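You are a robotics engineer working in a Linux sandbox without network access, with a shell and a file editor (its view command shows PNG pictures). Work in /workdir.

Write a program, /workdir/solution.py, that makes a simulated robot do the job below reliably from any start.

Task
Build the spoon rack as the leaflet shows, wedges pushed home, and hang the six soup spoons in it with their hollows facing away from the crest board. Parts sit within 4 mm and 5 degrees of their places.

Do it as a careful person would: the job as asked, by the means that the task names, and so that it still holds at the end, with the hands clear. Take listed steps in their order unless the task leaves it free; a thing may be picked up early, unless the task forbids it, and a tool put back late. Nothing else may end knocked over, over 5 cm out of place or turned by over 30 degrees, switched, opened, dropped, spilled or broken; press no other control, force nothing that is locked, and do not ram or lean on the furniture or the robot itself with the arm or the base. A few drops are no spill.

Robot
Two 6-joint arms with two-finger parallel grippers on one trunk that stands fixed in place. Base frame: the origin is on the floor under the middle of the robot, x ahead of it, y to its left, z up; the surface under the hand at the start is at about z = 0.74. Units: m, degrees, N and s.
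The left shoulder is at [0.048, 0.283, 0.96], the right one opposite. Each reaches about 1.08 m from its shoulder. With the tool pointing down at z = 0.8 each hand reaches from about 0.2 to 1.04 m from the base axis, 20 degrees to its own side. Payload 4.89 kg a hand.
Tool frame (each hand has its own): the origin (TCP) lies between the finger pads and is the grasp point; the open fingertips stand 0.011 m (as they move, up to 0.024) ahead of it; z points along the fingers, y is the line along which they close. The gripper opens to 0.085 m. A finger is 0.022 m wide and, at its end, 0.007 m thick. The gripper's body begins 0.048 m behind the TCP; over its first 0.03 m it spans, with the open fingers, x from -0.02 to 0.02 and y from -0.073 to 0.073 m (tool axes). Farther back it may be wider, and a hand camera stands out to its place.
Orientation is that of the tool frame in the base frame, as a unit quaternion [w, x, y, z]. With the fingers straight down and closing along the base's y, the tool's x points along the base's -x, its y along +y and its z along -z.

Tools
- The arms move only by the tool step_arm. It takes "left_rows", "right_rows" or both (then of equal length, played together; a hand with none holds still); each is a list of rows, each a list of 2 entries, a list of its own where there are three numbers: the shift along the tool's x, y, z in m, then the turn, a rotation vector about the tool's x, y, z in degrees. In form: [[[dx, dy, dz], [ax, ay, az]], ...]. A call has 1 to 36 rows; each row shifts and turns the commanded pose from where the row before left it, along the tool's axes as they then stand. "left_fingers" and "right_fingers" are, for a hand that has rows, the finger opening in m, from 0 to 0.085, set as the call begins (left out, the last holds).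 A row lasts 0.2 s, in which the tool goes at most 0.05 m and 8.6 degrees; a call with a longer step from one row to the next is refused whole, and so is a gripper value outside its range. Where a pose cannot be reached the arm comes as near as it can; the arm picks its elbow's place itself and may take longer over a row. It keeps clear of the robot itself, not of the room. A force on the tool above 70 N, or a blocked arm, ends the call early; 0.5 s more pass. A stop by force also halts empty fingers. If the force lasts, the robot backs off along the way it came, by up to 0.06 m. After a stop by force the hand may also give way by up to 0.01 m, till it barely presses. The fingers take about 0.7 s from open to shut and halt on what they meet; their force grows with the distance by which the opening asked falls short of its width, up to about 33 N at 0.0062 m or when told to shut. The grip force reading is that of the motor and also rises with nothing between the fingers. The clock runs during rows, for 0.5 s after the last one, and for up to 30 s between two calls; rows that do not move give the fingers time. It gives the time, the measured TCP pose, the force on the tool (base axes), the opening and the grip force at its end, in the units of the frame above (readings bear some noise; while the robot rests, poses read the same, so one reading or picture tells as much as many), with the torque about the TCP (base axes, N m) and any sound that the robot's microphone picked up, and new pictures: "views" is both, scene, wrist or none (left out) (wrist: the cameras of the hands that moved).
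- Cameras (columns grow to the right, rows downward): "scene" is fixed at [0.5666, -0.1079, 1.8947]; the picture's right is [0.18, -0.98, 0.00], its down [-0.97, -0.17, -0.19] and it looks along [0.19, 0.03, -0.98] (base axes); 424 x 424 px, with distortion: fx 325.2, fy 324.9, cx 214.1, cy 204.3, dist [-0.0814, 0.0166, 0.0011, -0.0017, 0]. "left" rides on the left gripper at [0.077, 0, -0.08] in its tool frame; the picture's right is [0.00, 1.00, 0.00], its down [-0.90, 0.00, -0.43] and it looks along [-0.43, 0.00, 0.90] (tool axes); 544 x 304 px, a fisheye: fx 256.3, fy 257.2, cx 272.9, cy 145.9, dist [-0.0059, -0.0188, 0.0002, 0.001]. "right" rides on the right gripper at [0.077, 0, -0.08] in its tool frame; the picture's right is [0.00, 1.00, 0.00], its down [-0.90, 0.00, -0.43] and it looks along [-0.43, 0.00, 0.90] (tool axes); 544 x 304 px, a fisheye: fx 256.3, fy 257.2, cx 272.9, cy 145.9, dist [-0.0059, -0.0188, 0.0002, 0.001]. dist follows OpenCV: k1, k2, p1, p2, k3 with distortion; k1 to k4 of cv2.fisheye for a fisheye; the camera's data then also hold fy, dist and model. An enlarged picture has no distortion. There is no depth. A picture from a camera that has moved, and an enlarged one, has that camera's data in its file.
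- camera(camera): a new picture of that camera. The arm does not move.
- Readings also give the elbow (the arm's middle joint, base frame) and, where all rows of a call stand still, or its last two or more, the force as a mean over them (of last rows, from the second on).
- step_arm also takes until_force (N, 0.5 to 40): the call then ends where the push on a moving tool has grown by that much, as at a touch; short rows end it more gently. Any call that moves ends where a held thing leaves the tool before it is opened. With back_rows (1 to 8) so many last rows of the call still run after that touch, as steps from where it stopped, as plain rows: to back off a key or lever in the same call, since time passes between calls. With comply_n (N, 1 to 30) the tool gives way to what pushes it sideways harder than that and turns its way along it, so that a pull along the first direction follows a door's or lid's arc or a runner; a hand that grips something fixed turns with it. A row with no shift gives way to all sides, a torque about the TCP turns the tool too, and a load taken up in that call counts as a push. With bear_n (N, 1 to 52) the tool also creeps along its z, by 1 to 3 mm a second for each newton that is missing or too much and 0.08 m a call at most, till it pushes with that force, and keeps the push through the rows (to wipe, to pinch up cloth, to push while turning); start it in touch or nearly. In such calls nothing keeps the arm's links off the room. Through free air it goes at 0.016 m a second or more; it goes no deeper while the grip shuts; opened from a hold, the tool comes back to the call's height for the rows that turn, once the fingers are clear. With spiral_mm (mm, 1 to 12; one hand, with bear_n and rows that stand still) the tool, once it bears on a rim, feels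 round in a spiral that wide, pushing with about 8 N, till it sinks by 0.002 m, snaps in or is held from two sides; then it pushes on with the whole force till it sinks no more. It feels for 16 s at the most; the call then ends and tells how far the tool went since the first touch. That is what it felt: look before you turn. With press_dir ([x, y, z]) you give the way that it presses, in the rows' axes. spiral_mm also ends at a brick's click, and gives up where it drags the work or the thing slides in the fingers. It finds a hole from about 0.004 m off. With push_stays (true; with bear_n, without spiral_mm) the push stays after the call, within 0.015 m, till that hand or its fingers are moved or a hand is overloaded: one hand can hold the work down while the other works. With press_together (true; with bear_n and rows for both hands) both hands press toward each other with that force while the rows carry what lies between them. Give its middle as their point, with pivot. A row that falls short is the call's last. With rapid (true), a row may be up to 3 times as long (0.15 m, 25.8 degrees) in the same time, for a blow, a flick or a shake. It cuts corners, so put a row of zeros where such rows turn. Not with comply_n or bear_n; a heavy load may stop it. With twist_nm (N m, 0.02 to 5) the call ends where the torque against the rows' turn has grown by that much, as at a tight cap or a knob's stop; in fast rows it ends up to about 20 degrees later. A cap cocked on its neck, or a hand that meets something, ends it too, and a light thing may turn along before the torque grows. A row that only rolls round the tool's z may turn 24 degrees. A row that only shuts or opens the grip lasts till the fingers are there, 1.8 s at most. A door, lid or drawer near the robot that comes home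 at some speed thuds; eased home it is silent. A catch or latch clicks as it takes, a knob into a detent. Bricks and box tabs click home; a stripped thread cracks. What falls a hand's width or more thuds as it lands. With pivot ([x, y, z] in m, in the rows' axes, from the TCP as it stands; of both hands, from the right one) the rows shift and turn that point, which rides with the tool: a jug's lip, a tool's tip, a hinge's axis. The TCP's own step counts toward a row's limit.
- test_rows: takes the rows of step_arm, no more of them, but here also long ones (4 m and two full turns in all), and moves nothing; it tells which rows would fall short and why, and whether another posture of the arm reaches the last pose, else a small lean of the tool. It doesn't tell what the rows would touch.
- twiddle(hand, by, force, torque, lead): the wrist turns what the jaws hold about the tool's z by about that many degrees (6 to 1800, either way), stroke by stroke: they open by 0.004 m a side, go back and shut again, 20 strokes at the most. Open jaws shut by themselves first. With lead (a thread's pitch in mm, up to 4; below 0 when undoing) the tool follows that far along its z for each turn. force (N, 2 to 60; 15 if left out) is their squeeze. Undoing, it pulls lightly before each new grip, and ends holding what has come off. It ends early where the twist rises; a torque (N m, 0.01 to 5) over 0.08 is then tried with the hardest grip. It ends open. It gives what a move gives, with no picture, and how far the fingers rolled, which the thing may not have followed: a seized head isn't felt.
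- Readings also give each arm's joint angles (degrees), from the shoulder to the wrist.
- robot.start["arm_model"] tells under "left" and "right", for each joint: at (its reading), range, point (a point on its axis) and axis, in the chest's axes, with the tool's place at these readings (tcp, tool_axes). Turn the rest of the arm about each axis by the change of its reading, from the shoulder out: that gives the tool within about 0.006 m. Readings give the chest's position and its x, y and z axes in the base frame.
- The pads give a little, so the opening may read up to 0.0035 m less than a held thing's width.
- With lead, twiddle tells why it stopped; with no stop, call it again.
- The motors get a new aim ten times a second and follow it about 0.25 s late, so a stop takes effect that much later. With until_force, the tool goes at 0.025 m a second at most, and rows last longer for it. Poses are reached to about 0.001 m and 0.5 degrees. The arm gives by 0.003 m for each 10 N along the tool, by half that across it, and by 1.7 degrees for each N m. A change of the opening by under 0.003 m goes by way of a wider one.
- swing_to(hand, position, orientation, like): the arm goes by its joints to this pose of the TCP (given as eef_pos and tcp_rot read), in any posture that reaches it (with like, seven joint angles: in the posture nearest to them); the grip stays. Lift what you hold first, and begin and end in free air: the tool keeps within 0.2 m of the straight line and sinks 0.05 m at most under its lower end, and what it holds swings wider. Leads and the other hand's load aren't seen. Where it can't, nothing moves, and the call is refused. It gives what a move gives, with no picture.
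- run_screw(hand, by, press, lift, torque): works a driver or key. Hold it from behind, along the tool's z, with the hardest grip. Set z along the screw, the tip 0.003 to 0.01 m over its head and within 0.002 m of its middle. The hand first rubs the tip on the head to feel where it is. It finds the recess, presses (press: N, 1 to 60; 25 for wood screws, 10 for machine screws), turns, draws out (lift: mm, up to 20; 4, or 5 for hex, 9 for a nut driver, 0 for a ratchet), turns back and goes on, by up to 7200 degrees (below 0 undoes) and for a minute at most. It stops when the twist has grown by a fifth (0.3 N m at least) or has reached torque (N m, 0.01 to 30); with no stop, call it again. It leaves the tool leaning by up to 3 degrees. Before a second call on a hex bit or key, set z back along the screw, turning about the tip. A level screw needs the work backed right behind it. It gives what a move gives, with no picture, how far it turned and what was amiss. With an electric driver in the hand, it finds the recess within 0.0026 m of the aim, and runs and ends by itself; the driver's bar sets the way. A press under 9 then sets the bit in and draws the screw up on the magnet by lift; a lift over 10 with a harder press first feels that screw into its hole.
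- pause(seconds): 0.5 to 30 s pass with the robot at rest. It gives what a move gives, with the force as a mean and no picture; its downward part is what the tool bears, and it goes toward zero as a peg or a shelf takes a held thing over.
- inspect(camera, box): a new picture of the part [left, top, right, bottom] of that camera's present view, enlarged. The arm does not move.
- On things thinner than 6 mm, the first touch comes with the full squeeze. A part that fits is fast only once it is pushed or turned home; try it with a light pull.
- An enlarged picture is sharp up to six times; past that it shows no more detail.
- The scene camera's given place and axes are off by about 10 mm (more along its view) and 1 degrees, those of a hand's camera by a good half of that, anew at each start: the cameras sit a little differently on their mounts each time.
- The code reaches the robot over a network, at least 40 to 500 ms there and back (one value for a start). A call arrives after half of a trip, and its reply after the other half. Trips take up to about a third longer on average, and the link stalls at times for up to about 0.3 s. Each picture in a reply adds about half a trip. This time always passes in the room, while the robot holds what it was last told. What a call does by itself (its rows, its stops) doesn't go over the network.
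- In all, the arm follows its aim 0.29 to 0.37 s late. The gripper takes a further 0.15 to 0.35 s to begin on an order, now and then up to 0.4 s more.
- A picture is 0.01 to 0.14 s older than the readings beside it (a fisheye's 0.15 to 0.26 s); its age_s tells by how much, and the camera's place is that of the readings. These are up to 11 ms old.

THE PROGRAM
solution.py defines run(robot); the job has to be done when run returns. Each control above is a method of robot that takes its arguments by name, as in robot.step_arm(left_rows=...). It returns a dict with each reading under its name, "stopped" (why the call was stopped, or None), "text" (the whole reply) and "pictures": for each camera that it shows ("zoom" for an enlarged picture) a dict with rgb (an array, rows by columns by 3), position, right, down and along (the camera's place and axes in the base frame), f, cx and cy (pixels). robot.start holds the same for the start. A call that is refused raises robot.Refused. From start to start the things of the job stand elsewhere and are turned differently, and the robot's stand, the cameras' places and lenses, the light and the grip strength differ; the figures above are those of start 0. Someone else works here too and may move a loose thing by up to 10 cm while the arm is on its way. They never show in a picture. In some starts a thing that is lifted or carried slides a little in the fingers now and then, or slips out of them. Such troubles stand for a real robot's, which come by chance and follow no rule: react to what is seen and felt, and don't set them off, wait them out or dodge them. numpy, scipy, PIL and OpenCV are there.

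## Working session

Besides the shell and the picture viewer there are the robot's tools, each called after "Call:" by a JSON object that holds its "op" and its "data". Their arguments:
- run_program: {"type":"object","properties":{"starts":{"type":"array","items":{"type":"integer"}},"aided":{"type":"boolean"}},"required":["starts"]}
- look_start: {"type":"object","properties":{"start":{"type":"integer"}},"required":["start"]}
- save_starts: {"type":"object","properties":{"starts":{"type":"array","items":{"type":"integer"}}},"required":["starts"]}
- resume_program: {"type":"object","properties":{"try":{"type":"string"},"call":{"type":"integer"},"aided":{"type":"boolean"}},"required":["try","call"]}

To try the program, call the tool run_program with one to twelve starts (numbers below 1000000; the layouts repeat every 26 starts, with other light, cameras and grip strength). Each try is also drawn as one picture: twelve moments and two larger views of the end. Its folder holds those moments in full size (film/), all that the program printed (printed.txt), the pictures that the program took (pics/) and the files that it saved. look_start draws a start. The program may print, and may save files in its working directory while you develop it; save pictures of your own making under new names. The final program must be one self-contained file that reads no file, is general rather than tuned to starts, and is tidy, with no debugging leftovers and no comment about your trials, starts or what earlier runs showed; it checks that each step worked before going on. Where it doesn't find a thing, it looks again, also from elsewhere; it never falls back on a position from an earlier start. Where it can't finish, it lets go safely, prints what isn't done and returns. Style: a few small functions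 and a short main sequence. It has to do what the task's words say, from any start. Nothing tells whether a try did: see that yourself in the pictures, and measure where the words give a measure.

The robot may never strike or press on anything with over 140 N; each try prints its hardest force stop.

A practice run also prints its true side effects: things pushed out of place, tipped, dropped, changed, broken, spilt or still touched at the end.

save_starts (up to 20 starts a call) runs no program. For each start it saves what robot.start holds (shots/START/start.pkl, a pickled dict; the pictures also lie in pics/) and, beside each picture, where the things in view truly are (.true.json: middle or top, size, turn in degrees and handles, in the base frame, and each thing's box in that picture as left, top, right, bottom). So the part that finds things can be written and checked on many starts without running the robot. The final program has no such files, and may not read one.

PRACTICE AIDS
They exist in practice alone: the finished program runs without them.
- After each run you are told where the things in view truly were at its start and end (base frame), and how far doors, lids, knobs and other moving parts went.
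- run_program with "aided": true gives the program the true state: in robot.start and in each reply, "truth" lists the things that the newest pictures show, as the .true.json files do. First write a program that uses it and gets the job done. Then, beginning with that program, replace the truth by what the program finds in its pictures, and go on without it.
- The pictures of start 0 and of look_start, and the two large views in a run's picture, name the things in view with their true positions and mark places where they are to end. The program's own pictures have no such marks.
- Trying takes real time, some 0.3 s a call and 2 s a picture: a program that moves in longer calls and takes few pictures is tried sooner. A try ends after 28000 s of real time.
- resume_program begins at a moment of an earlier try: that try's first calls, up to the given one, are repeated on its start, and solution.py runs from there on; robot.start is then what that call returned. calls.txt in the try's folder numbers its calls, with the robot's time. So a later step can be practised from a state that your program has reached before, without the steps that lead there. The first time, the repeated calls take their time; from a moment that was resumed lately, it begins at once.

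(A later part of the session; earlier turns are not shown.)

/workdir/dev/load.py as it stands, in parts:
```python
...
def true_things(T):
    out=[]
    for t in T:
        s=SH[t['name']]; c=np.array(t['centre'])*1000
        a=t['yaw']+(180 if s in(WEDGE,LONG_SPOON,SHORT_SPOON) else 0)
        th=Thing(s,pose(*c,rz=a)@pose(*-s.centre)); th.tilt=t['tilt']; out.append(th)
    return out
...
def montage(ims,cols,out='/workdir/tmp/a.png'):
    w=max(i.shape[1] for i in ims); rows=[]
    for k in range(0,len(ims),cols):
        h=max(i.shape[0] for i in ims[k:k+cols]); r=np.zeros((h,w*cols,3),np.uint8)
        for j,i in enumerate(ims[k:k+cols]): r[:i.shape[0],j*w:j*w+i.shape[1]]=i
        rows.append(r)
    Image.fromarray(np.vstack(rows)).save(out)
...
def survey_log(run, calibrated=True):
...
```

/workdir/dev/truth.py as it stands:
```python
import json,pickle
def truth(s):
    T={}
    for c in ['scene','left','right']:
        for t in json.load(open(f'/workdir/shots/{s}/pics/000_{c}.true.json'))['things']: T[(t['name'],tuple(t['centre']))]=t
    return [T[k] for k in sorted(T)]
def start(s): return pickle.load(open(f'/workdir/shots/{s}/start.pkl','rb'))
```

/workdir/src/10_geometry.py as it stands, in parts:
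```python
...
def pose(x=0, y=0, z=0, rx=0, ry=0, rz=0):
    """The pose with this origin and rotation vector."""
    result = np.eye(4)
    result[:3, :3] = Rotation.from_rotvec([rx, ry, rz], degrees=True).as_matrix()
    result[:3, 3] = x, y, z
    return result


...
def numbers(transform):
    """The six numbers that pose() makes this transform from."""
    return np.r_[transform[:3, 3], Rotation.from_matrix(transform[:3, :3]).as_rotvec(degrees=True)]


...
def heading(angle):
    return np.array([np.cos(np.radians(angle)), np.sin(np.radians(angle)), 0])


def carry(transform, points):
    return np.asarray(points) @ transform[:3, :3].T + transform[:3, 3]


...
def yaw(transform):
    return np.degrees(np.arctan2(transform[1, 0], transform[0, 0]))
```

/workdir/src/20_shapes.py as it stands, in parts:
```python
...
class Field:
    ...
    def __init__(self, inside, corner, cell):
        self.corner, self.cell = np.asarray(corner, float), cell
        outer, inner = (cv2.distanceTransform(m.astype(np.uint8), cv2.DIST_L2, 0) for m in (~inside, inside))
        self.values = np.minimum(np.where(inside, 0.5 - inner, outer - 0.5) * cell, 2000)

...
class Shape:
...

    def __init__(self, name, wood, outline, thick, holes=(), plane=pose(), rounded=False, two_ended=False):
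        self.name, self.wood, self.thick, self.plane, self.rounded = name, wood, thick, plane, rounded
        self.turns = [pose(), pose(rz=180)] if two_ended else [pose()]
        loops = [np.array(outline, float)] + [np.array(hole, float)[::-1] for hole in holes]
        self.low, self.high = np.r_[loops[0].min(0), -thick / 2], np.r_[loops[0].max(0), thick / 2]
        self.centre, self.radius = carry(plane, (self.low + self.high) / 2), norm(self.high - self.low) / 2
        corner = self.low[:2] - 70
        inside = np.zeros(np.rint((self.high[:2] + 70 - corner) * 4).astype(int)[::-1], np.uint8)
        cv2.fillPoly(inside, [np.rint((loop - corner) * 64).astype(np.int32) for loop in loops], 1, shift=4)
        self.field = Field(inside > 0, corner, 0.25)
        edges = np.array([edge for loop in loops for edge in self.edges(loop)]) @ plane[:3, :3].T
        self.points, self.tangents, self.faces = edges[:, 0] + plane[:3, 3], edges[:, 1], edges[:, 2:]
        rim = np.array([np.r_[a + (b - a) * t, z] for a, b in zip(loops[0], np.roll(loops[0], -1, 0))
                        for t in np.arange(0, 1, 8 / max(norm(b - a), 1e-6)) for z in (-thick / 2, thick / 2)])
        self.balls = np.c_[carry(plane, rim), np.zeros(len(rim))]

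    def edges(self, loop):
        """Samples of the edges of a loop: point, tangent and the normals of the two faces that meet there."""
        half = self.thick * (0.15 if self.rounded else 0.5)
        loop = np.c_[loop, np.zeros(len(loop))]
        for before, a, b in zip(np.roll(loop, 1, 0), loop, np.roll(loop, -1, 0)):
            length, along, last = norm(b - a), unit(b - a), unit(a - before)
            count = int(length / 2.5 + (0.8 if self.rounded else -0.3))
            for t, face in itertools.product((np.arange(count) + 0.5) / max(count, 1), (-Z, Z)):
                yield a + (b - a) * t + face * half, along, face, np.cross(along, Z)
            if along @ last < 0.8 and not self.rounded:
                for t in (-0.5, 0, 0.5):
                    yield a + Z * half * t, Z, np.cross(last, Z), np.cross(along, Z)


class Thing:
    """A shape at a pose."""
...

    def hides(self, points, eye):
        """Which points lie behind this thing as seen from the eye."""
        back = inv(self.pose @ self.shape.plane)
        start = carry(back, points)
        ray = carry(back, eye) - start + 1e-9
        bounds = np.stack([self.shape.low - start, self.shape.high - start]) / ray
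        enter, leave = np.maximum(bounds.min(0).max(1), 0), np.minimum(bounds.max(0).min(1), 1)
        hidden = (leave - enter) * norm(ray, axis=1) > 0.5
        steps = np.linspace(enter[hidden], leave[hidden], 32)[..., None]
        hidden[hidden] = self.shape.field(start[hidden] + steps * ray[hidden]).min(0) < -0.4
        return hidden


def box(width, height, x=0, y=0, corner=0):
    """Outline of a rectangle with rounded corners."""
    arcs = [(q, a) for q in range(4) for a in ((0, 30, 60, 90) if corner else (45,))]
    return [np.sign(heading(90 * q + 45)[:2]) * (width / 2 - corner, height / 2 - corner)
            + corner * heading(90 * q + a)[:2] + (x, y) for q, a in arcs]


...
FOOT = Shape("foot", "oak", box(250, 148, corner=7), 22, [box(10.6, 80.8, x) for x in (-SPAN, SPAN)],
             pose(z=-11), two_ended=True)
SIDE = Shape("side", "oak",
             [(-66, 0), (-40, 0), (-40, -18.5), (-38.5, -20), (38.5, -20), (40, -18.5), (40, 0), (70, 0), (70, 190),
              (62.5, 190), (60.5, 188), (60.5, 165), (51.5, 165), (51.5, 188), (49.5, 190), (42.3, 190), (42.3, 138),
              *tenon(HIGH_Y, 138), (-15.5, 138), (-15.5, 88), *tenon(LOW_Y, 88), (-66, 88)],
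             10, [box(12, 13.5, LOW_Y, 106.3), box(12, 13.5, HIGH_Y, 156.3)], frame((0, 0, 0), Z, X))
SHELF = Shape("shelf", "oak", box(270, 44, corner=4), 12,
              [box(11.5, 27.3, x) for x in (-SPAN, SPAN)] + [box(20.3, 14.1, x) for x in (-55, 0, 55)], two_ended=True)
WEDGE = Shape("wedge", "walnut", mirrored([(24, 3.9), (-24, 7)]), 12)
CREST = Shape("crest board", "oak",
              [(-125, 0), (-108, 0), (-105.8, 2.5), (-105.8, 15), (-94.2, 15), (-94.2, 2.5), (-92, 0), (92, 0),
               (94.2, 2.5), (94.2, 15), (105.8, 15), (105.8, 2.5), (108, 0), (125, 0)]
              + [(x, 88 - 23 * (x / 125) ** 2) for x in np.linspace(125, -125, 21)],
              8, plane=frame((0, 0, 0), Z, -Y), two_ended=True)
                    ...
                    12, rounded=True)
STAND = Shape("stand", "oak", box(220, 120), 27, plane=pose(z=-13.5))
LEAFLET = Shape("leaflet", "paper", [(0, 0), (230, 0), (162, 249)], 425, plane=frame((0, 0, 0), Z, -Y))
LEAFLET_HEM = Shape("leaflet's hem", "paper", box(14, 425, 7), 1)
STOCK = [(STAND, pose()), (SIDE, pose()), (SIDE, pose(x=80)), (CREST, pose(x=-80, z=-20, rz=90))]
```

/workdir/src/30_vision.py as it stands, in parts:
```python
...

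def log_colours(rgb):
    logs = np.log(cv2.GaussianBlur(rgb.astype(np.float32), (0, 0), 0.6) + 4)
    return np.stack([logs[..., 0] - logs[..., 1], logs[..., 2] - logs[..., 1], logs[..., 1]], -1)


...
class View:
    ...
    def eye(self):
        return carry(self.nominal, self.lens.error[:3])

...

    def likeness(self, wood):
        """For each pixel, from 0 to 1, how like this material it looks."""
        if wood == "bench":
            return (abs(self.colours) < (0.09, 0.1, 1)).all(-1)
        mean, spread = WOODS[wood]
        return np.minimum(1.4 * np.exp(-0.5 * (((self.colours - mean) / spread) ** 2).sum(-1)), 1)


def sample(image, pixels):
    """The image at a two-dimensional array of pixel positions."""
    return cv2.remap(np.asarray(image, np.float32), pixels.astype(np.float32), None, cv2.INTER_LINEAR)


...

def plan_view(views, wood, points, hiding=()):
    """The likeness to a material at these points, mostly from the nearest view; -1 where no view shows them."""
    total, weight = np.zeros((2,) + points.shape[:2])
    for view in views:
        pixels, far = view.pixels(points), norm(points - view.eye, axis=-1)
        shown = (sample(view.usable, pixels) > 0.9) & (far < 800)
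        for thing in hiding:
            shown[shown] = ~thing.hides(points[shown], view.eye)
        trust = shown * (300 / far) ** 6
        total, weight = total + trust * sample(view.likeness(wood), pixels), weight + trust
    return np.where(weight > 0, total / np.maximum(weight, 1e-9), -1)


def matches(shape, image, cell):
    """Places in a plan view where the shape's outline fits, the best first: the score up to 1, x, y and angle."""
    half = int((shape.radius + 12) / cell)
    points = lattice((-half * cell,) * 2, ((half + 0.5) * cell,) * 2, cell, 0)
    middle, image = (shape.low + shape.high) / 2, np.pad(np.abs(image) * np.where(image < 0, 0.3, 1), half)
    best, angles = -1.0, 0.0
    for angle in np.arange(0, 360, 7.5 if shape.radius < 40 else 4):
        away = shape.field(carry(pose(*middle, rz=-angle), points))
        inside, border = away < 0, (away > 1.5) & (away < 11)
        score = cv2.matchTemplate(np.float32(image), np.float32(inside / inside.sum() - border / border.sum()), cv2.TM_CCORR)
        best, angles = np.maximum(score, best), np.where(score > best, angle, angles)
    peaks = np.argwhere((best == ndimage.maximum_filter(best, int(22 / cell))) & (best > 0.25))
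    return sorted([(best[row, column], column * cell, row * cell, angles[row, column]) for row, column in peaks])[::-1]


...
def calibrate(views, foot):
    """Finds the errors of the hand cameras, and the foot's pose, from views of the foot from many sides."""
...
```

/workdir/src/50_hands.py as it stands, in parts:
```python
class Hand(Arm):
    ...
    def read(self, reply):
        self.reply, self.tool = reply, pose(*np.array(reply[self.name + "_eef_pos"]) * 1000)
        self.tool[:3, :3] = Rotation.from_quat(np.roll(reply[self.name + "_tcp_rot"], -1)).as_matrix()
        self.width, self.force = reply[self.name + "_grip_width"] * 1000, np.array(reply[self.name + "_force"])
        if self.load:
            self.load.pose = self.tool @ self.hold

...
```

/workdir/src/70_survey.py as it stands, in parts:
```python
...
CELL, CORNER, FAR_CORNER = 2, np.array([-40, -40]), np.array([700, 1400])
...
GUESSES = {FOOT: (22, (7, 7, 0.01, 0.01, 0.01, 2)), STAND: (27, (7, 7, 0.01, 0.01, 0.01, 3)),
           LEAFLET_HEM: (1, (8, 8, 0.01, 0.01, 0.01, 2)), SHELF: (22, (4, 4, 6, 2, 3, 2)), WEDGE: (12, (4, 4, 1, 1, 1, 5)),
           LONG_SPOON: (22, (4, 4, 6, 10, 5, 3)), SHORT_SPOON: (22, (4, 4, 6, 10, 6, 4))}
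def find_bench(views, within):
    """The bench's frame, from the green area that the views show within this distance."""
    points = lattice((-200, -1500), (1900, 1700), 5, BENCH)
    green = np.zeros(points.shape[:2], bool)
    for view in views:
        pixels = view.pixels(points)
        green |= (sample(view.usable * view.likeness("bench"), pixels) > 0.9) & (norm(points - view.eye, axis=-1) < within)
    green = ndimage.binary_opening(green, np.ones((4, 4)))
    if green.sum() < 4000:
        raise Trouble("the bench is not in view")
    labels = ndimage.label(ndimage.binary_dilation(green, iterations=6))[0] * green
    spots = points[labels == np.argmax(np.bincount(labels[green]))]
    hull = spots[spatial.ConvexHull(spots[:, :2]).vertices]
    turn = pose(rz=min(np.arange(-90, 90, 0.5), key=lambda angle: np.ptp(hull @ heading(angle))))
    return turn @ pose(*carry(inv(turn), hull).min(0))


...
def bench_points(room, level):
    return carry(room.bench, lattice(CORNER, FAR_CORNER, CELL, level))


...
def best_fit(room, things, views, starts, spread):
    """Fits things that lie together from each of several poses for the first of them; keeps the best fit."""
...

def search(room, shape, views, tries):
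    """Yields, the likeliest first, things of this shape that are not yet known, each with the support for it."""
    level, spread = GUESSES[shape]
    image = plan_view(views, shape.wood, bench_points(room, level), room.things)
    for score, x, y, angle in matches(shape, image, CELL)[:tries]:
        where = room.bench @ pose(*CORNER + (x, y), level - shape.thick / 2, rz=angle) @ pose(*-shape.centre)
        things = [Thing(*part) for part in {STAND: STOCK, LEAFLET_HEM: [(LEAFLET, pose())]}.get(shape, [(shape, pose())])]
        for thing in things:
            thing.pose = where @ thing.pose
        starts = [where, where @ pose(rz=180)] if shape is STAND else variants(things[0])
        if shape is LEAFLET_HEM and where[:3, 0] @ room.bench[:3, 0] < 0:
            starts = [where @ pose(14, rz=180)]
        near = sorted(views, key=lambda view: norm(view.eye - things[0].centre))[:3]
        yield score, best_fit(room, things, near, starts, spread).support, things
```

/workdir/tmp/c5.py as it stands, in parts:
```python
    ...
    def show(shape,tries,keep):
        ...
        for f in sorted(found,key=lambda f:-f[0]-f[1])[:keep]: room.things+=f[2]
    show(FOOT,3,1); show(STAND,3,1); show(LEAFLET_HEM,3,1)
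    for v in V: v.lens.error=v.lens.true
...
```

```bash
cd /workdir && python - <<'P'
s=open('src/30_vision.py').read()
i=s.index('WOODS = '); j=s.index('def log_colours')
s=s[:i]+'''COLOURS = {"oak": ((0.42, -0.29, 0.1), (0.09, 0.15, 0.7)), "walnut": ((0.32, -0.01, -0.4), (0.11, 0.1, 0.5)),
           "ash": ((0.24, -0.08, 0.58), (0.06, 0.08, 0.35)), "cherry": ((0.57, -0.34, 0.1), (0.09, 0.12, 0.5)),
           "paper": ((0.17, 0.11, 0.6), (0.08, 0.08, 0.3)), "bench": ((0, 0, -0.2), (0.08, 0.09, 0.9))}


'''+s[j:]
i=s.index('    def likeness('); j=s.index('def sample(')
s=s[:i]+'''    def likeness(self, material):
        """For each pixel, from 0 to 1, how like this material it looks."""
        mean, spread = np.float32(COLOURS[material])
        return np.minimum(1.4 * np.exp(-0.5 * (((self.colours - mean) / spread) ** 2).sum(-1)), 1)


'''+s[j:]
i=s.index('def plan_view('); j=s.index('def matches(')
s=s[:i]+'''def plan_view(views, material, points, hiding=()):
    """The likeness to a material at these points, mostly from the nearest view, and the highest in any view.

    Both are -1 where no view shows the point.
    """
    total, weight = np.zeros((2,) + points.shape[:2])
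    highest = weight - 1
    for view in views:
        pixels, far = view.pixels(points), norm(points - view.eye, axis=-1)
        shown = (sample(view.usable, pixels) > 0.9) & (far < 800)
        for thing in hiding:
            shown[shown] = ~thing.hides(points[shown], view.eye)
        trust, likeness = shown * (300 / far) ** 6, sample(view.likeness(material), pixels)
        total, weight = total + trust * likeness, weight + trust
        highest = np.maximum(highest, np.where(shown, likeness, -1))
    return np.where(weight > 0, total / np.maximum(weight, 1e-9), -1), highest


'''+s[j:]
s=s.replace('''    middle, image = (shape.low + shape.high) / 2, np.pad(np.abs(image) * np.where(image < 0, 0.3, 1), half)
    best, angles = -1.0, 0.0
    for angle in np.arange(0, 360, 7.5 if shape.radius < 40 else 4):''','''    middle, image = (shape.low + shape.high) / 2, np.pad(np.where(image < 0, 0.3, image), half)
    best, angles = -1.0, 0.0
    for angle in np.arange(0, 360 / len(shape.turns), 7.5 if shape.radius < 40 else 4):''')
open('src/30_vision.py','w').write(s)

s=open('src/20_shapes.py').read()
i=s.index('    def hides('); j=s.index('def box(')
s=s[:i]+'''    def hides(self, points, eye):
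        """Which points lie behind this thing as seen from the eye."""
        sight, middle = points - eye, self.centre - eye
        hidden = (middle ** 2).sum(-1) - (sight * middle).sum(-1) ** 2 / (sight ** 2).sum(-1) < self.shape.radius ** 2
        back = inv(self.pose @ self.shape.plane)
        start, ray = carry(back, points[hidden]), 1e-9 - sight[hidden] @ back[:3, :3].T
        bounds = np.stack([self.shape.low - start, self.shape.high - start]) / ray
        enter, leave = np.maximum(bounds.min(0).max(1), 0), np.minimum(bounds.max(0).min(1), 1)
        inside = (leave - enter) * norm(ray, axis=1) > 0.5
        steps = np.linspace(enter[inside], leave[inside], 24)[..., None]
        inside[inside] = self.shape.field(start[inside] + steps * ray[inside]).min(0) < -0.4
        hidden[hidden] = inside
        return hidden


'''+s[j:]
s=s.replace('''27, plane=pose(z=-13.5))''','''27, plane=pose(z=-13.5), two_ended=True)''')
s=s.replace('''box(14, 425, 7), 1)''','''box(14, 425), 1, two_ended=True)''')
s=s.replace('''[(0, 0), (230, 0), (162, 249)]''','''[(-7, 0), (230, 0), (155, 249)]''')
s=s.replace('''                for t in (-0.5, 0, 0.5):''','''                for t in np.linspace(-0.6, 0.6, max(3, int(self.thick / 8))):''')
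s=s.replace('''STOCK = [(STAND, pose()), (SIDE, pose()), (SIDE, pose(x=80)), (CREST, pose(x=-80, z=-20, rz=90))]''','''GROUPS = {STAND: [(STAND, pose()), (SIDE, pose()), (SIDE, pose(x=80)), (CREST, pose(x=-80, z=-20, rz=90))],
          LEAFLET_HEM: [(LEAFLET, pose())]}''')
s=s.replace('''    def __init__(self, name, wood, outline''','''    def __init__(self, name, material, outline''').replace('self.name, self.wood, self.thick, self.plane, self.rounded = name, wood, thick','self.name, self.material, self.thick, self.plane, self.rounded = name, material, thick')
open('src/20_shapes.py','w').write(s)

s=open('src/70_survey.py').read()
s=s.replace('''        pixels = view.pixels(points)
        green |= (sample(view.usable * view.likeness("bench"), pixels) > 0.9) & (norm(points - view.eye, axis=-1) < within)
''','''        near = norm(points - view.eye, axis=-1) < within
        green |= (sample(view.usable * view.likeness("bench"), view.pixels(points)) > 0.8) & near
''')
i=s.index('def search(')
s=s[:i]+'''def guesses(room, shape, views):
    """Poses at which the views may show a thing of this shape that is not yet known, each with a score up to 1."""
    level = GUESSES[shape][0]
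    if shape is STAND:
        green = plan_view(views, "bench", bench_points(room, 0), room.things)[1]
        image = np.where(green < 0, -1, 1 - green)
    else:
        image = plan_view(views, shape.material, bench_points(room, level), room.things)[0]
    found = []
    for score, x, y, angle in matches(shape, image, CELL):
        if shape is WEDGE:
            ends = ((x, y) + np.outer([-36, -31, 31, 36], heading(angle)[:2])) / CELL
            score -= 0.4 * abs(sample(image, ends.reshape(2, 2, 2))).mean(1).max()
        where = room.bench @ pose(*CORNER + (x, y), level - shape.thick / 2, rz=angle) @ pose(*-shape.centre)
        found.append((score, where))
    return sorted(found, key=lambda guess: -guess[0])


def search(room, shape, views, tries):
    for score, where in guesses(room, shape, views)[:tries]:
        things = [Thing(part, where @ offset) for part, offset in GROUPS.get(shape, [(shape, pose())])]
        starts = [where, where @ pose(rz=180)] if shape in (STAND, LEAFLET_HEM, WEDGE) else [where]
        near = sorted(views, key=lambda view: norm(view.eye - things[0].centre))[:1 if shape is FOOT else 3]
        yield score, best_fit(room, things, near, starts, GUESSES[shape][1]).support, things
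'''
open('src/70_survey.py','w').write(s)
s=open('tmp/c5.py').read()
s=s.replace("show(FOOT,3,1); show","show(FOOT,3,1); r=calibrate(O,room.things[0]); b1=room.bench=find_bench(O,800); print('  coarse',r,[l.error-l.true for l in {v.lens for v in O}]); show")
open('tmp/c5.py','w').write(s)
P
export OMP_NUM_THREADS=1 OPENBLAS_NUM_THREADS=1; python tmp/c5.py 5 6 7 8 13 15 > tmp/o1.txt & python tmp/c5.py 0 1 2 3 16 22 > tmp/o2.txt; wait; cat tmp/o2.txt tmp/o1.txt | grep -v coarse | cut -c1-170
```

```text
0 foot 0.75/0.80*(7,1) 0.61/0.40 0.57/0.33*(25,-1)
0 stand 0.72/0.25 0.63/0.56*(1,-1) 0.61/0.23
0 leaflet's hem 0.57/0.72 0.34/0.41 0.34/0.31
  bench [0. 5. 0.] [ 640. -570.] 0.0
0 shelf 0.77/0.80*(1,180) 0.67/0.63*(1,-180) 0.60/0.55 0.57/0.53
0 long ash spoon 0.63/0.76*(2,0) 0.63/0.75*(2,0) 0.58/0.82*(3,-0) 0.41/0.42 0.41/0.43
0 short cherry spoon 0.81/0.80*(2,0) 0.78/0.80*(4,1) 0.63/0.88*(5,1) 0.62/0.51 0.46/0.42
0 wedge 0.79/0.76*(1,2) 0.78/0.83*(1,-1) 0.77/0.78*(0,1) 0.71/0.81*(1,-1) 0.50/0.47 0.49/0.45 0.42/0.39 0.41/0.42 0.38/0.38
  time 42.06082201004028
1 foot 0.64/0.59 0.63/0.54 0.63/0.55
1 stand 0.79/0.27 0.58/0.05 0.51/0.19
1 leaflet's hem 0.38/0.53 0.38/0.45 0.37/0.41
  bench [-60.1  -91.92   0.  ] [785.  50.] 45.00000000000001
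1 shelf 0.69/0.82*(3,-180) 0.68/0.74*(2,-180) 0.52/0.63 0.51/0.55
1 long ash spoon 0.61/0.84*(2,-0) 0.58/0.88*(2,-1) 0.49/0.84*(5,1) 0.45/0.54 0.44/0.54
1 short cherry spoon 0.76/0.89*(4,-1) 0.75/0.85*(2,-0) 0.63/0.86*(4,-1) 0.42/0.57 0.40/0.50*(15,19)
1 wedge 0.81/0.92*(1,0) 0.78/0.84*(2,-0) 0.72/0.82*(1,0) 0.65/0.76*(2,-1) 0.59/0.55 0.44/0.59 0.42/0.66 0.41/0.44 0.40/0.48
  time 38.275654554367065
2 foot 0.66/0.77*(5,179) 0.52/0.31*(24,180) 0.48/0.39
2 stand 0.71/0.69*(1,-0) 0.70/0.34 0.69/0.32
2 leaflet's hem 0.58/0.63 0.37/0.43 0.35/0.39
  bench [8.14 3.17 0.5 ] [ 631.83 -668.1 ] -0.5
2 shelf 0.61/0.54*(3,-179) 0.54/0.47*(7,-179) 0.47/0.53 0.46/0.47
2 long ash spoon 0.54/0.57*(5,0) 0.51/0.75*(7,-1) 0.37/0.90 0.36/0.90 0.35/0.90
2 short cherry spoon 0.70/0.60*(5,-1) 0.67/0.60*(3,-1) 0.53/0.58*(5,-2) 0.40/0.51 0.39/0.37
2 wedge 0.85/0.75*(2,-1) 0.80/0.76*(1,0) 0.78/0.81*(3,-1) 0.61/0.51 0.55/0.62*(5,174) 0.52/0.52 0.42/0.49 0.42/0.41 0.41/0.50
  time 35.2101948261261
3 foot 0.68/0.84*(11,-180) 0.53/0.51*(23,-179) 0.51/0.56
3 stand 0.78/0.78*(0,0) 0.61/0.43 0.51/0.40
3 leaflet's hem 0.57/0.61 0.36/0.36 0.36/0.31
  bench [5. 0. 0.] [ 590. -565.] 0.0
3 shelf 0.71/0.62*(2,1) 0.69/0.75*(1,180) 0.55/0.52 0.54/0.48
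3 long ash spoon 0.65/0.86*(1,-0) 0.59/0.74*(4,0) 0.59/0.87*(3,-1) 0.40/0.46 0.38/0.80
3 short cherry spoon 0.68/0.74*(6,1) 0.65/0.87*(3,-0) 0.56/0.82*(5,1) 0.45/0.61 0.42/0.47
3 wedge 0.81/0.82*(1,-1) 0.79/0.76*(0,2) 0.75/0.83*(2,-1) 0.73/0.75*(1,-1) 0.46/0.56 0.44/0.46 0.42/0.46 0.39/0.49 0.39/0.53
  time 35.288957595825195
16 foot 0.68/0.45*(11,-180) 0.54/0.37 0.50/0.34*(20,-179)
16 stand 0.69/0.74*(2,-0) 0.57/0.37 0.53/0.38
16 leaflet's hem 0.56/0.66 0.53/0.67 0.37/0.45
  bench [ 3.54 -0.    0.  ] [782.5  52.5] 45.00000000000001
16 shelf 0.74/0.77*(2,180) 0.73/0.75*(1,-180) 0.54/0.53 0.54/0.49
16 long ash spoon 0.64/0.72*(1,-0) 0.63/0.81*(1,-0) 0.53/0.81*(3,0) 0.45/0.41 0.45/0.53
16 short cherry spoon 0.76/0.82*(0,-0) 0.76/0.81*(1,0) 0.61/0.80*(2,0) 0.43/0.53 0.41/0.46*(18,-26)
16 wedge 0.80/0.78*(2,-0) 0.77/0.78*(1,0) 0.75/0.77*(1,2) 0.68/0.84*(1,1) 0.53/0.57 0.48/0.44 0.44/0.46 0.43/0.66 0.43/0.46
  time 38.495418548583984
22 foot 0.76/0.72*(3,-179) 0.61/0.41*(23,-179) 0.54/0.51
22 stand 0.72/0.66*(2,-0) 0.53/0.44 0.53/0.44
22 leaflet's hem 0.59/0.57 0.37/0.32 0.37/0.35
  bench [0. 0. 0.] [ 590. -620.] 0.0
22 shelf 0.70/0.79*(1,179) 0.68/0.72*(0,180) 0.54/0.58 0.54/0.57
22 long ash spoon 0.66/0.85*(2,-0) 0.57/0.77*(4,0) 0.57/0.82*(2,-1) 0.40/0.40 0.36/0.50
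22 short cherry spoon 0.81/0.90*(2,-0) 0.76/0.84*(1,-0) 0.53/0.79*(3,0) 0.44/0.46 0.44/0.46
22 wedge 0.81/0.83*(2,0) 0.78/0.84*(1,-0) 0.78/0.86*(2,-1) 0.63/0.77*(2,-0) 0.51/0.55 0.46/0.48 0.43/0.40 0.42/0.40 0.41/0.56
  time 45.785054206848145
5 foot 0.79/0.80*(4,-0) 0.63/0.47*(22,0) 0.50/0.48
5 stand 0.70/0.53*(1,-0) 0.55/0.32 0.51/0.34
5 leaflet's hem 0.56/0.60 0.38/0.61 0.34/0.23
  bench [0. 0. 0.] [ 590. -565.] 0.0
5 shelf 0.78/0.80*(1,-180) 0.75/0.70*(0,0) 0.58/0.56 0.57/0.51
5 long ash spoon 0.64/0.86*(2,0) 0.63/0.81*(3,0) 0.55/0.77*(3,-0) 0.41/0.37 0.41/0.38
5 short cherry spoon 0.71/0.77*(2,1) 0.67/0.84*(5,1) 0.67/0.82*(2,-0) 0.41/0.57 0.41/0.28
5 wedge 0.84/0.85*(1,1) 0.79/0.72*(1,-1) 0.76/0.85*(2,-2) 0.64/0.72*(2,-1) 0.57/0.48 0.53/0.44 0.42/0.54 0.42/0.39 0.41/0.51
  time 39.0913360118866
6 foot 0.64/0.91*(6,-180) 0.55/0.53 0.52/0.52
6 stand 0.77/0.69*(2,0) 0.68/0.29 0.68/0.29
6 leaflet's hem 0.59/0.64 0.34/0.35 0.34/0.34
  bench [-7.68  5.11 -0.5 ] [ 640. -570.] 0.0
6 shelf 0.69/0.78*(2,-180) 0.65/0.66*(2,-180) 0.52/0.58 0.52/0.57
6 long ash spoon 0.55/0.86*(2,-0) 0.53/0.87*(5,0) 0.51/0.85*(3,-0) 0.37/0.49 0.35/0.52
6 short cherry spoon 0.81/0.85*(2,-0) 0.59/0.83*(3,0) 0.58/0.82*(4,-0) 0.44/0.47 0.43/0.52*(13,-18)
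6 wedge 0.80/0.74*(3,-0) 0.79/0.92*(1,1) 0.79/0.77*(1,0) 0.76/0.88*(1,-1) 0.61/0.60 0.47/0.62 0.47/0.75 0.41/0.51 0.40/0.50
  time 36.52416729927063
7 foot 0.77/0.65*(9,-180) 0.59/0.49 0.57/0.41*(22,-179)
7 stand 0.77/0.70*(2,-0) 0.72/0.29 0.67/0.32
7 leaflet's hem 0.47/0.60 0.37/0.40 0.37/0.37
  bench [-5.  0.  0.] [ 640. -570.] 0.0
7 shelf 0.72/0.79*(2,180) 0.70/0.73*(3,-180) 0.55/0.58 0.54/0.58
7 long ash spoon 0.66/0.82*(4,0) 0.66/0.80*(5,0) 0.65/0.86*(7,0) 0.42/0.40 0.41/0.40
7 short cherry spoon 0.78/0.85*(4,-0) 0.78/0.86*(7,-1) 0.66/0.81*(9,0) 0.47/0.40 0.45/0.58*(12,-19)
7 wedge 0.82/0.80*(1,0) 0.78/0.83*(0,-0) 0.77/0.79*(1,-0) 0.76/0.90*(2,-0) 0.63/0.62 0.50/0.47 0.43/0.49 0.43/0.46 0.42/0.42
  time 34.02373909950256
8 foot 0.75/0.73*(10,180) 0.58/0.44 0.51/0.50
8 stand 0.67/0.29 0.65/0.52*(1,0) 0.63/0.28
8 leaflet's hem 0.51/0.50 0.51/0.51 0.50/0.36
  bench [-0.54 -1.03  1.  ] [ 590. -570.] 0.0
8 shelf 0.77/0.74*(0,-0) 0.76/0.80*(1,180) 0.58/0.58 0.58/0.62
8 long ash spoon 0.61/0.81*(3,-1) 0.59/0.79*(4,-1) 0.56/0.80*(3,0) 0.38/0.43 0.37/0.36
8 short cherry spoon 0.81/0.84*(2,-0) 0.74/0.80*(8,-3) 0.74/0.72*(0,-0) 0.44/0.50 0.44/0.49
8 wedge 0.85/0.89*(2,-0) 0.82/0.73*(1,-1) 0.78/0.81*(1,0) 0.47/0.48 0.41/0.43 0.40/0.56 0.39/0.37 0.39/0.53 0.39/0.45
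  time 35.27343964576721
13 foot 0.66/0.70*(4,179) 0.57/0.42*(21,179) 0.53/0.37*(23,179)
13 stand 0.70/0.24 0.69/0.66*(2,0) 0.63/0.21
13 leaflet's hem 0.41/0.62 0.39/0.30 0.37/0.30
  bench [ 6.71 -0.15  0.5 ] [  82.91 -742.61] -45.5
13 shelf 0.66/0.64*(1,0) 0.64/0.72*(1,180) 0.53/0.49 0.51/0.54
13 long ash spoon 0.70/0.77*(4,-0) 0.69/0.81*(3,-0) 0.42/0.80*(1,0) 0.39/0.38 0.39/0.32
13 short cherry spoon 0.82/0.77*(3,-0) 0.73/0.78*(3,1) 0.66/0.75*(4,-3) 0.45/0.54 0.44/0.47
13 wedge 0.84/0.80*(2,0) 0.79/0.77*(1,-0) 0.76/0.63*(0,-179) 0.66/0.78*(1,2) 0.57/0.53 0.54/0.56 0.41/0.43 0.41/0.49 0.39/0.49
  time 38.795750856399536
15 foot 0.79/0.91*(10,-179) 0.61/0.65*(20,-179) 0.50/0.65
15 stand 0.69/0.82*(1,-0) 0.53/0.45 0.49/0.29
15 leaflet's hem 0.47/0.53 0.47/0.53 0.42/0.40
  bench [0. 0. 0.] [ 590. -570.] 0.0
15 shelf 0.76/0.63*(5,-0) 0.73/0.85*(1,180) 0.57/0.46 0.56/0.53
15 long ash spoon 0.60/0.82*(2,0) 0.59/0.79*(3,0) 0.41/0.81*(2,1) 0.38/0.42 0.36/0.49
15 short cherry spoon 0.68/0.83*(4,-1) 0.65/0.87*(7,-2) 0.57/0.85*(4,0) 0.43/0.54 0.40/0.62
15 wedge 0.81/0.83*(1,1) 0.81/0.76*(2,-1) 0.78/0.64*(2,-0) 0.55/0.54 0.46/0.64 0.42/0.58 0.41/0.59 0.38/0.70 0.38/0.56
  time 45.24087619781494
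```

```bash
cd /workdir && export OMP_NUM_THREADS=1 OPENBLAS_NUM_THREADS=1; cat > tmp/c7.py <<'P'
exec(open('/workdir/dev/load.py').read())
ims=[]
for s,w,h in ((1,'oak',22),(2,'ash',22),(8,'walnut',12),(13,'ash',22),(15,'ash',22)):
    room,V=survey_log(f'014_start{s}'); O=V[2:9]; room.bench=find_bench(O,800)
    T=true_things(truth(s)); hid=[t for t in T if t.shape in (SIDE,CREST,SHELF,FOOT)] if w!='oak' else []
    m=plan_view(O,w,bench_points(room,h),hid)[0]
    im=np.dstack([np.clip(m,0,1)*255]*3); im[m<0]=(0,0,120); ims.append(im.astype(np.uint8))
room,V=survey_log(f'014_start1'); montage(ims,5,'tmp/b.png'); montage([v.picture['rgb'] for v in V[3:6]],3,'tmp/c.png')
montage([np.array(Image.open(f)) for f in ('tmp/b.png','tmp/c.png')],1)
P
python tmp/c7.py
```

```text
(no output)
```

View /workdir/tmp/a.png

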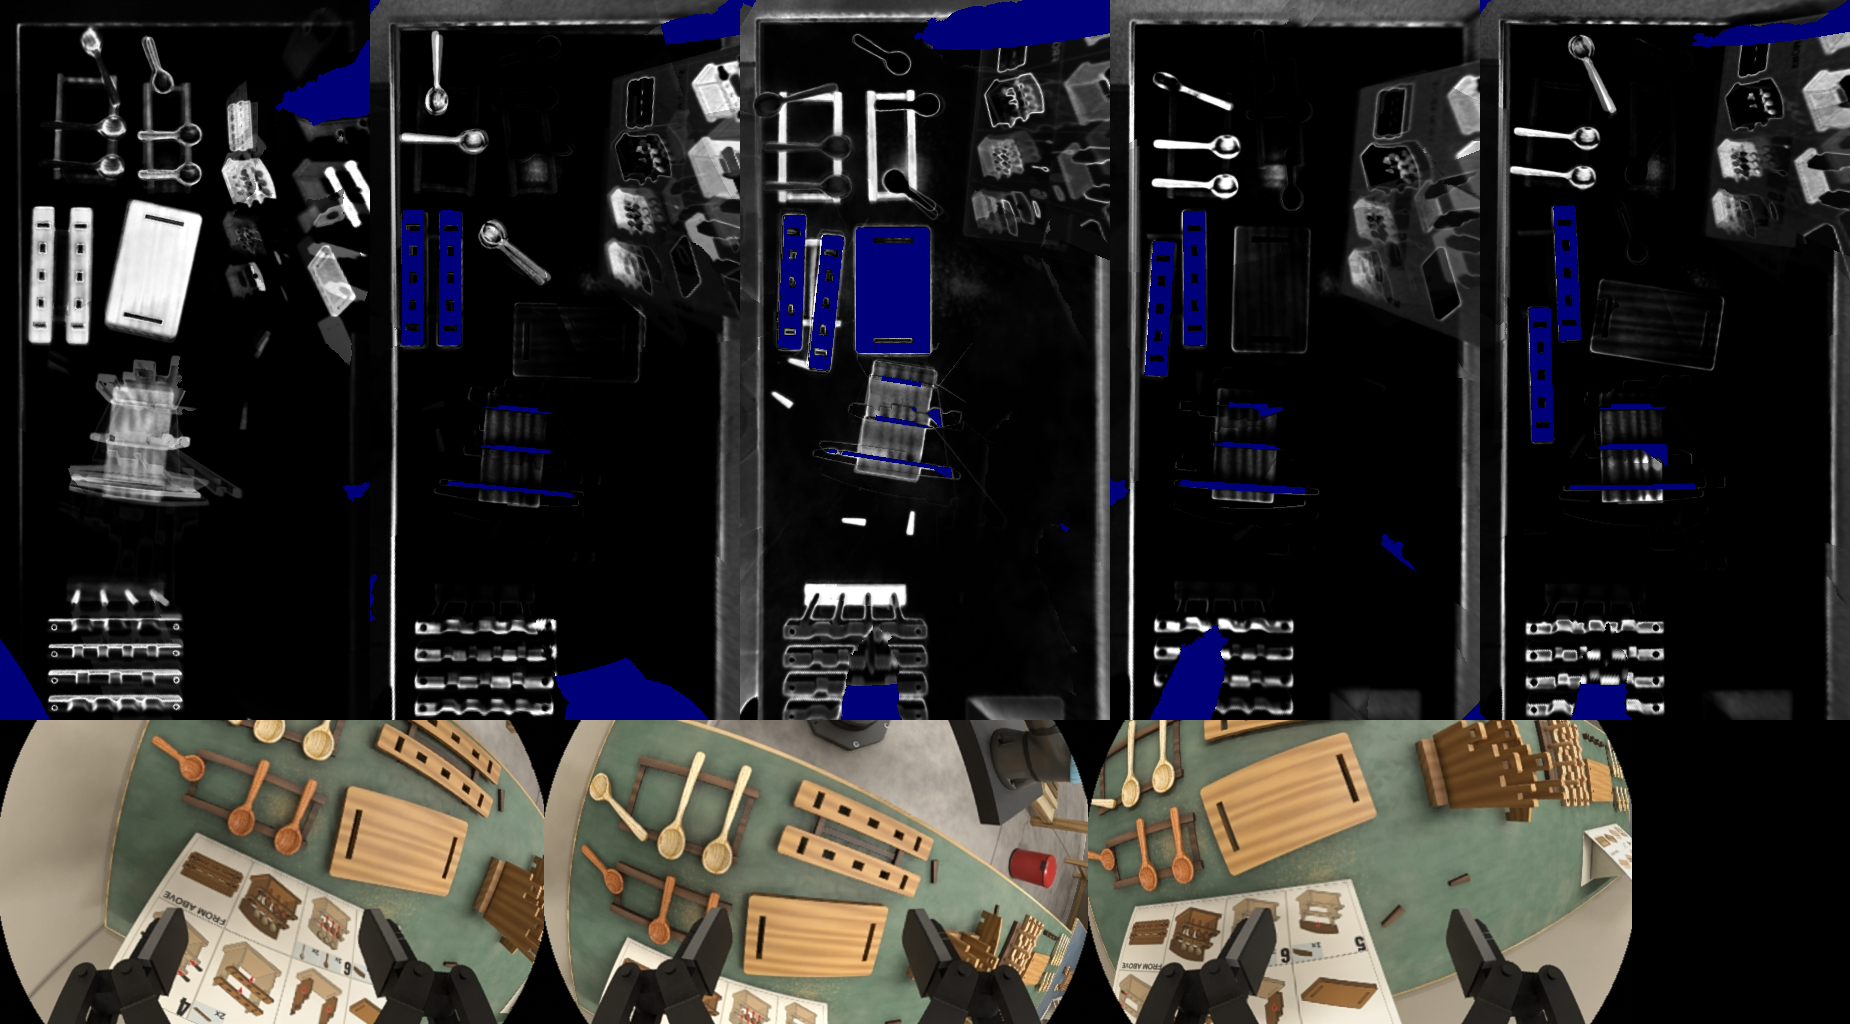

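```bash
cd /workdir && export OMP_NUM_THREADS=1 OPENBLAS_NUM_THREADS=1; sed -i 's/"ash": ((0.24, -0.08, 0.58), (0.06, 0.08, 0.35))/"ash": ((0.27, -0.12, 0.5), (0.08, 0.12, 0.37))/' src/30_vision.py; cat > tmp/c8.py <<'P'
exec(open('/workdir/dev/load.py').read())
room,V=survey_log(f'014_start1',False); O=V[2:9]; room.bench=find_bench(O,800); print(room.bench[:3,3],yaw(room.bench))
for sc,w in guesses(room,FOOT,O)[:5]: print(sc,numbers(w))
m=plan_view(O,'oak',bench_points(room,22),[])[0]
im=np.dstack([np.clip(m,0,1)*255]*3); im[m<0]=(0,0,120)
ims=[im.astype(np.uint8)]+[(np.dstack([v.likeness('bench')*v.usable]*3)*255).astype(np.uint8) for v in O[:2]]
montage(ims,3)
P
python tmp/c8.py
```

```text
[405. 435. 740.] 45.00000000000001
0.64272213 [-130.99 1307.57  762.      0.      0.    133.  ]
0.62766945 [-160.69 1337.27  762.      0.      0.    133.  ]
0.6259289 [-119.67 1293.43  762.      0.      0.    133.  ]
0.49402386 [ -87.15 1263.73  762.      0.      0.    137.  ]
0.48468292 [532.28 610.36 762.     0.     0.    45.  ]
```

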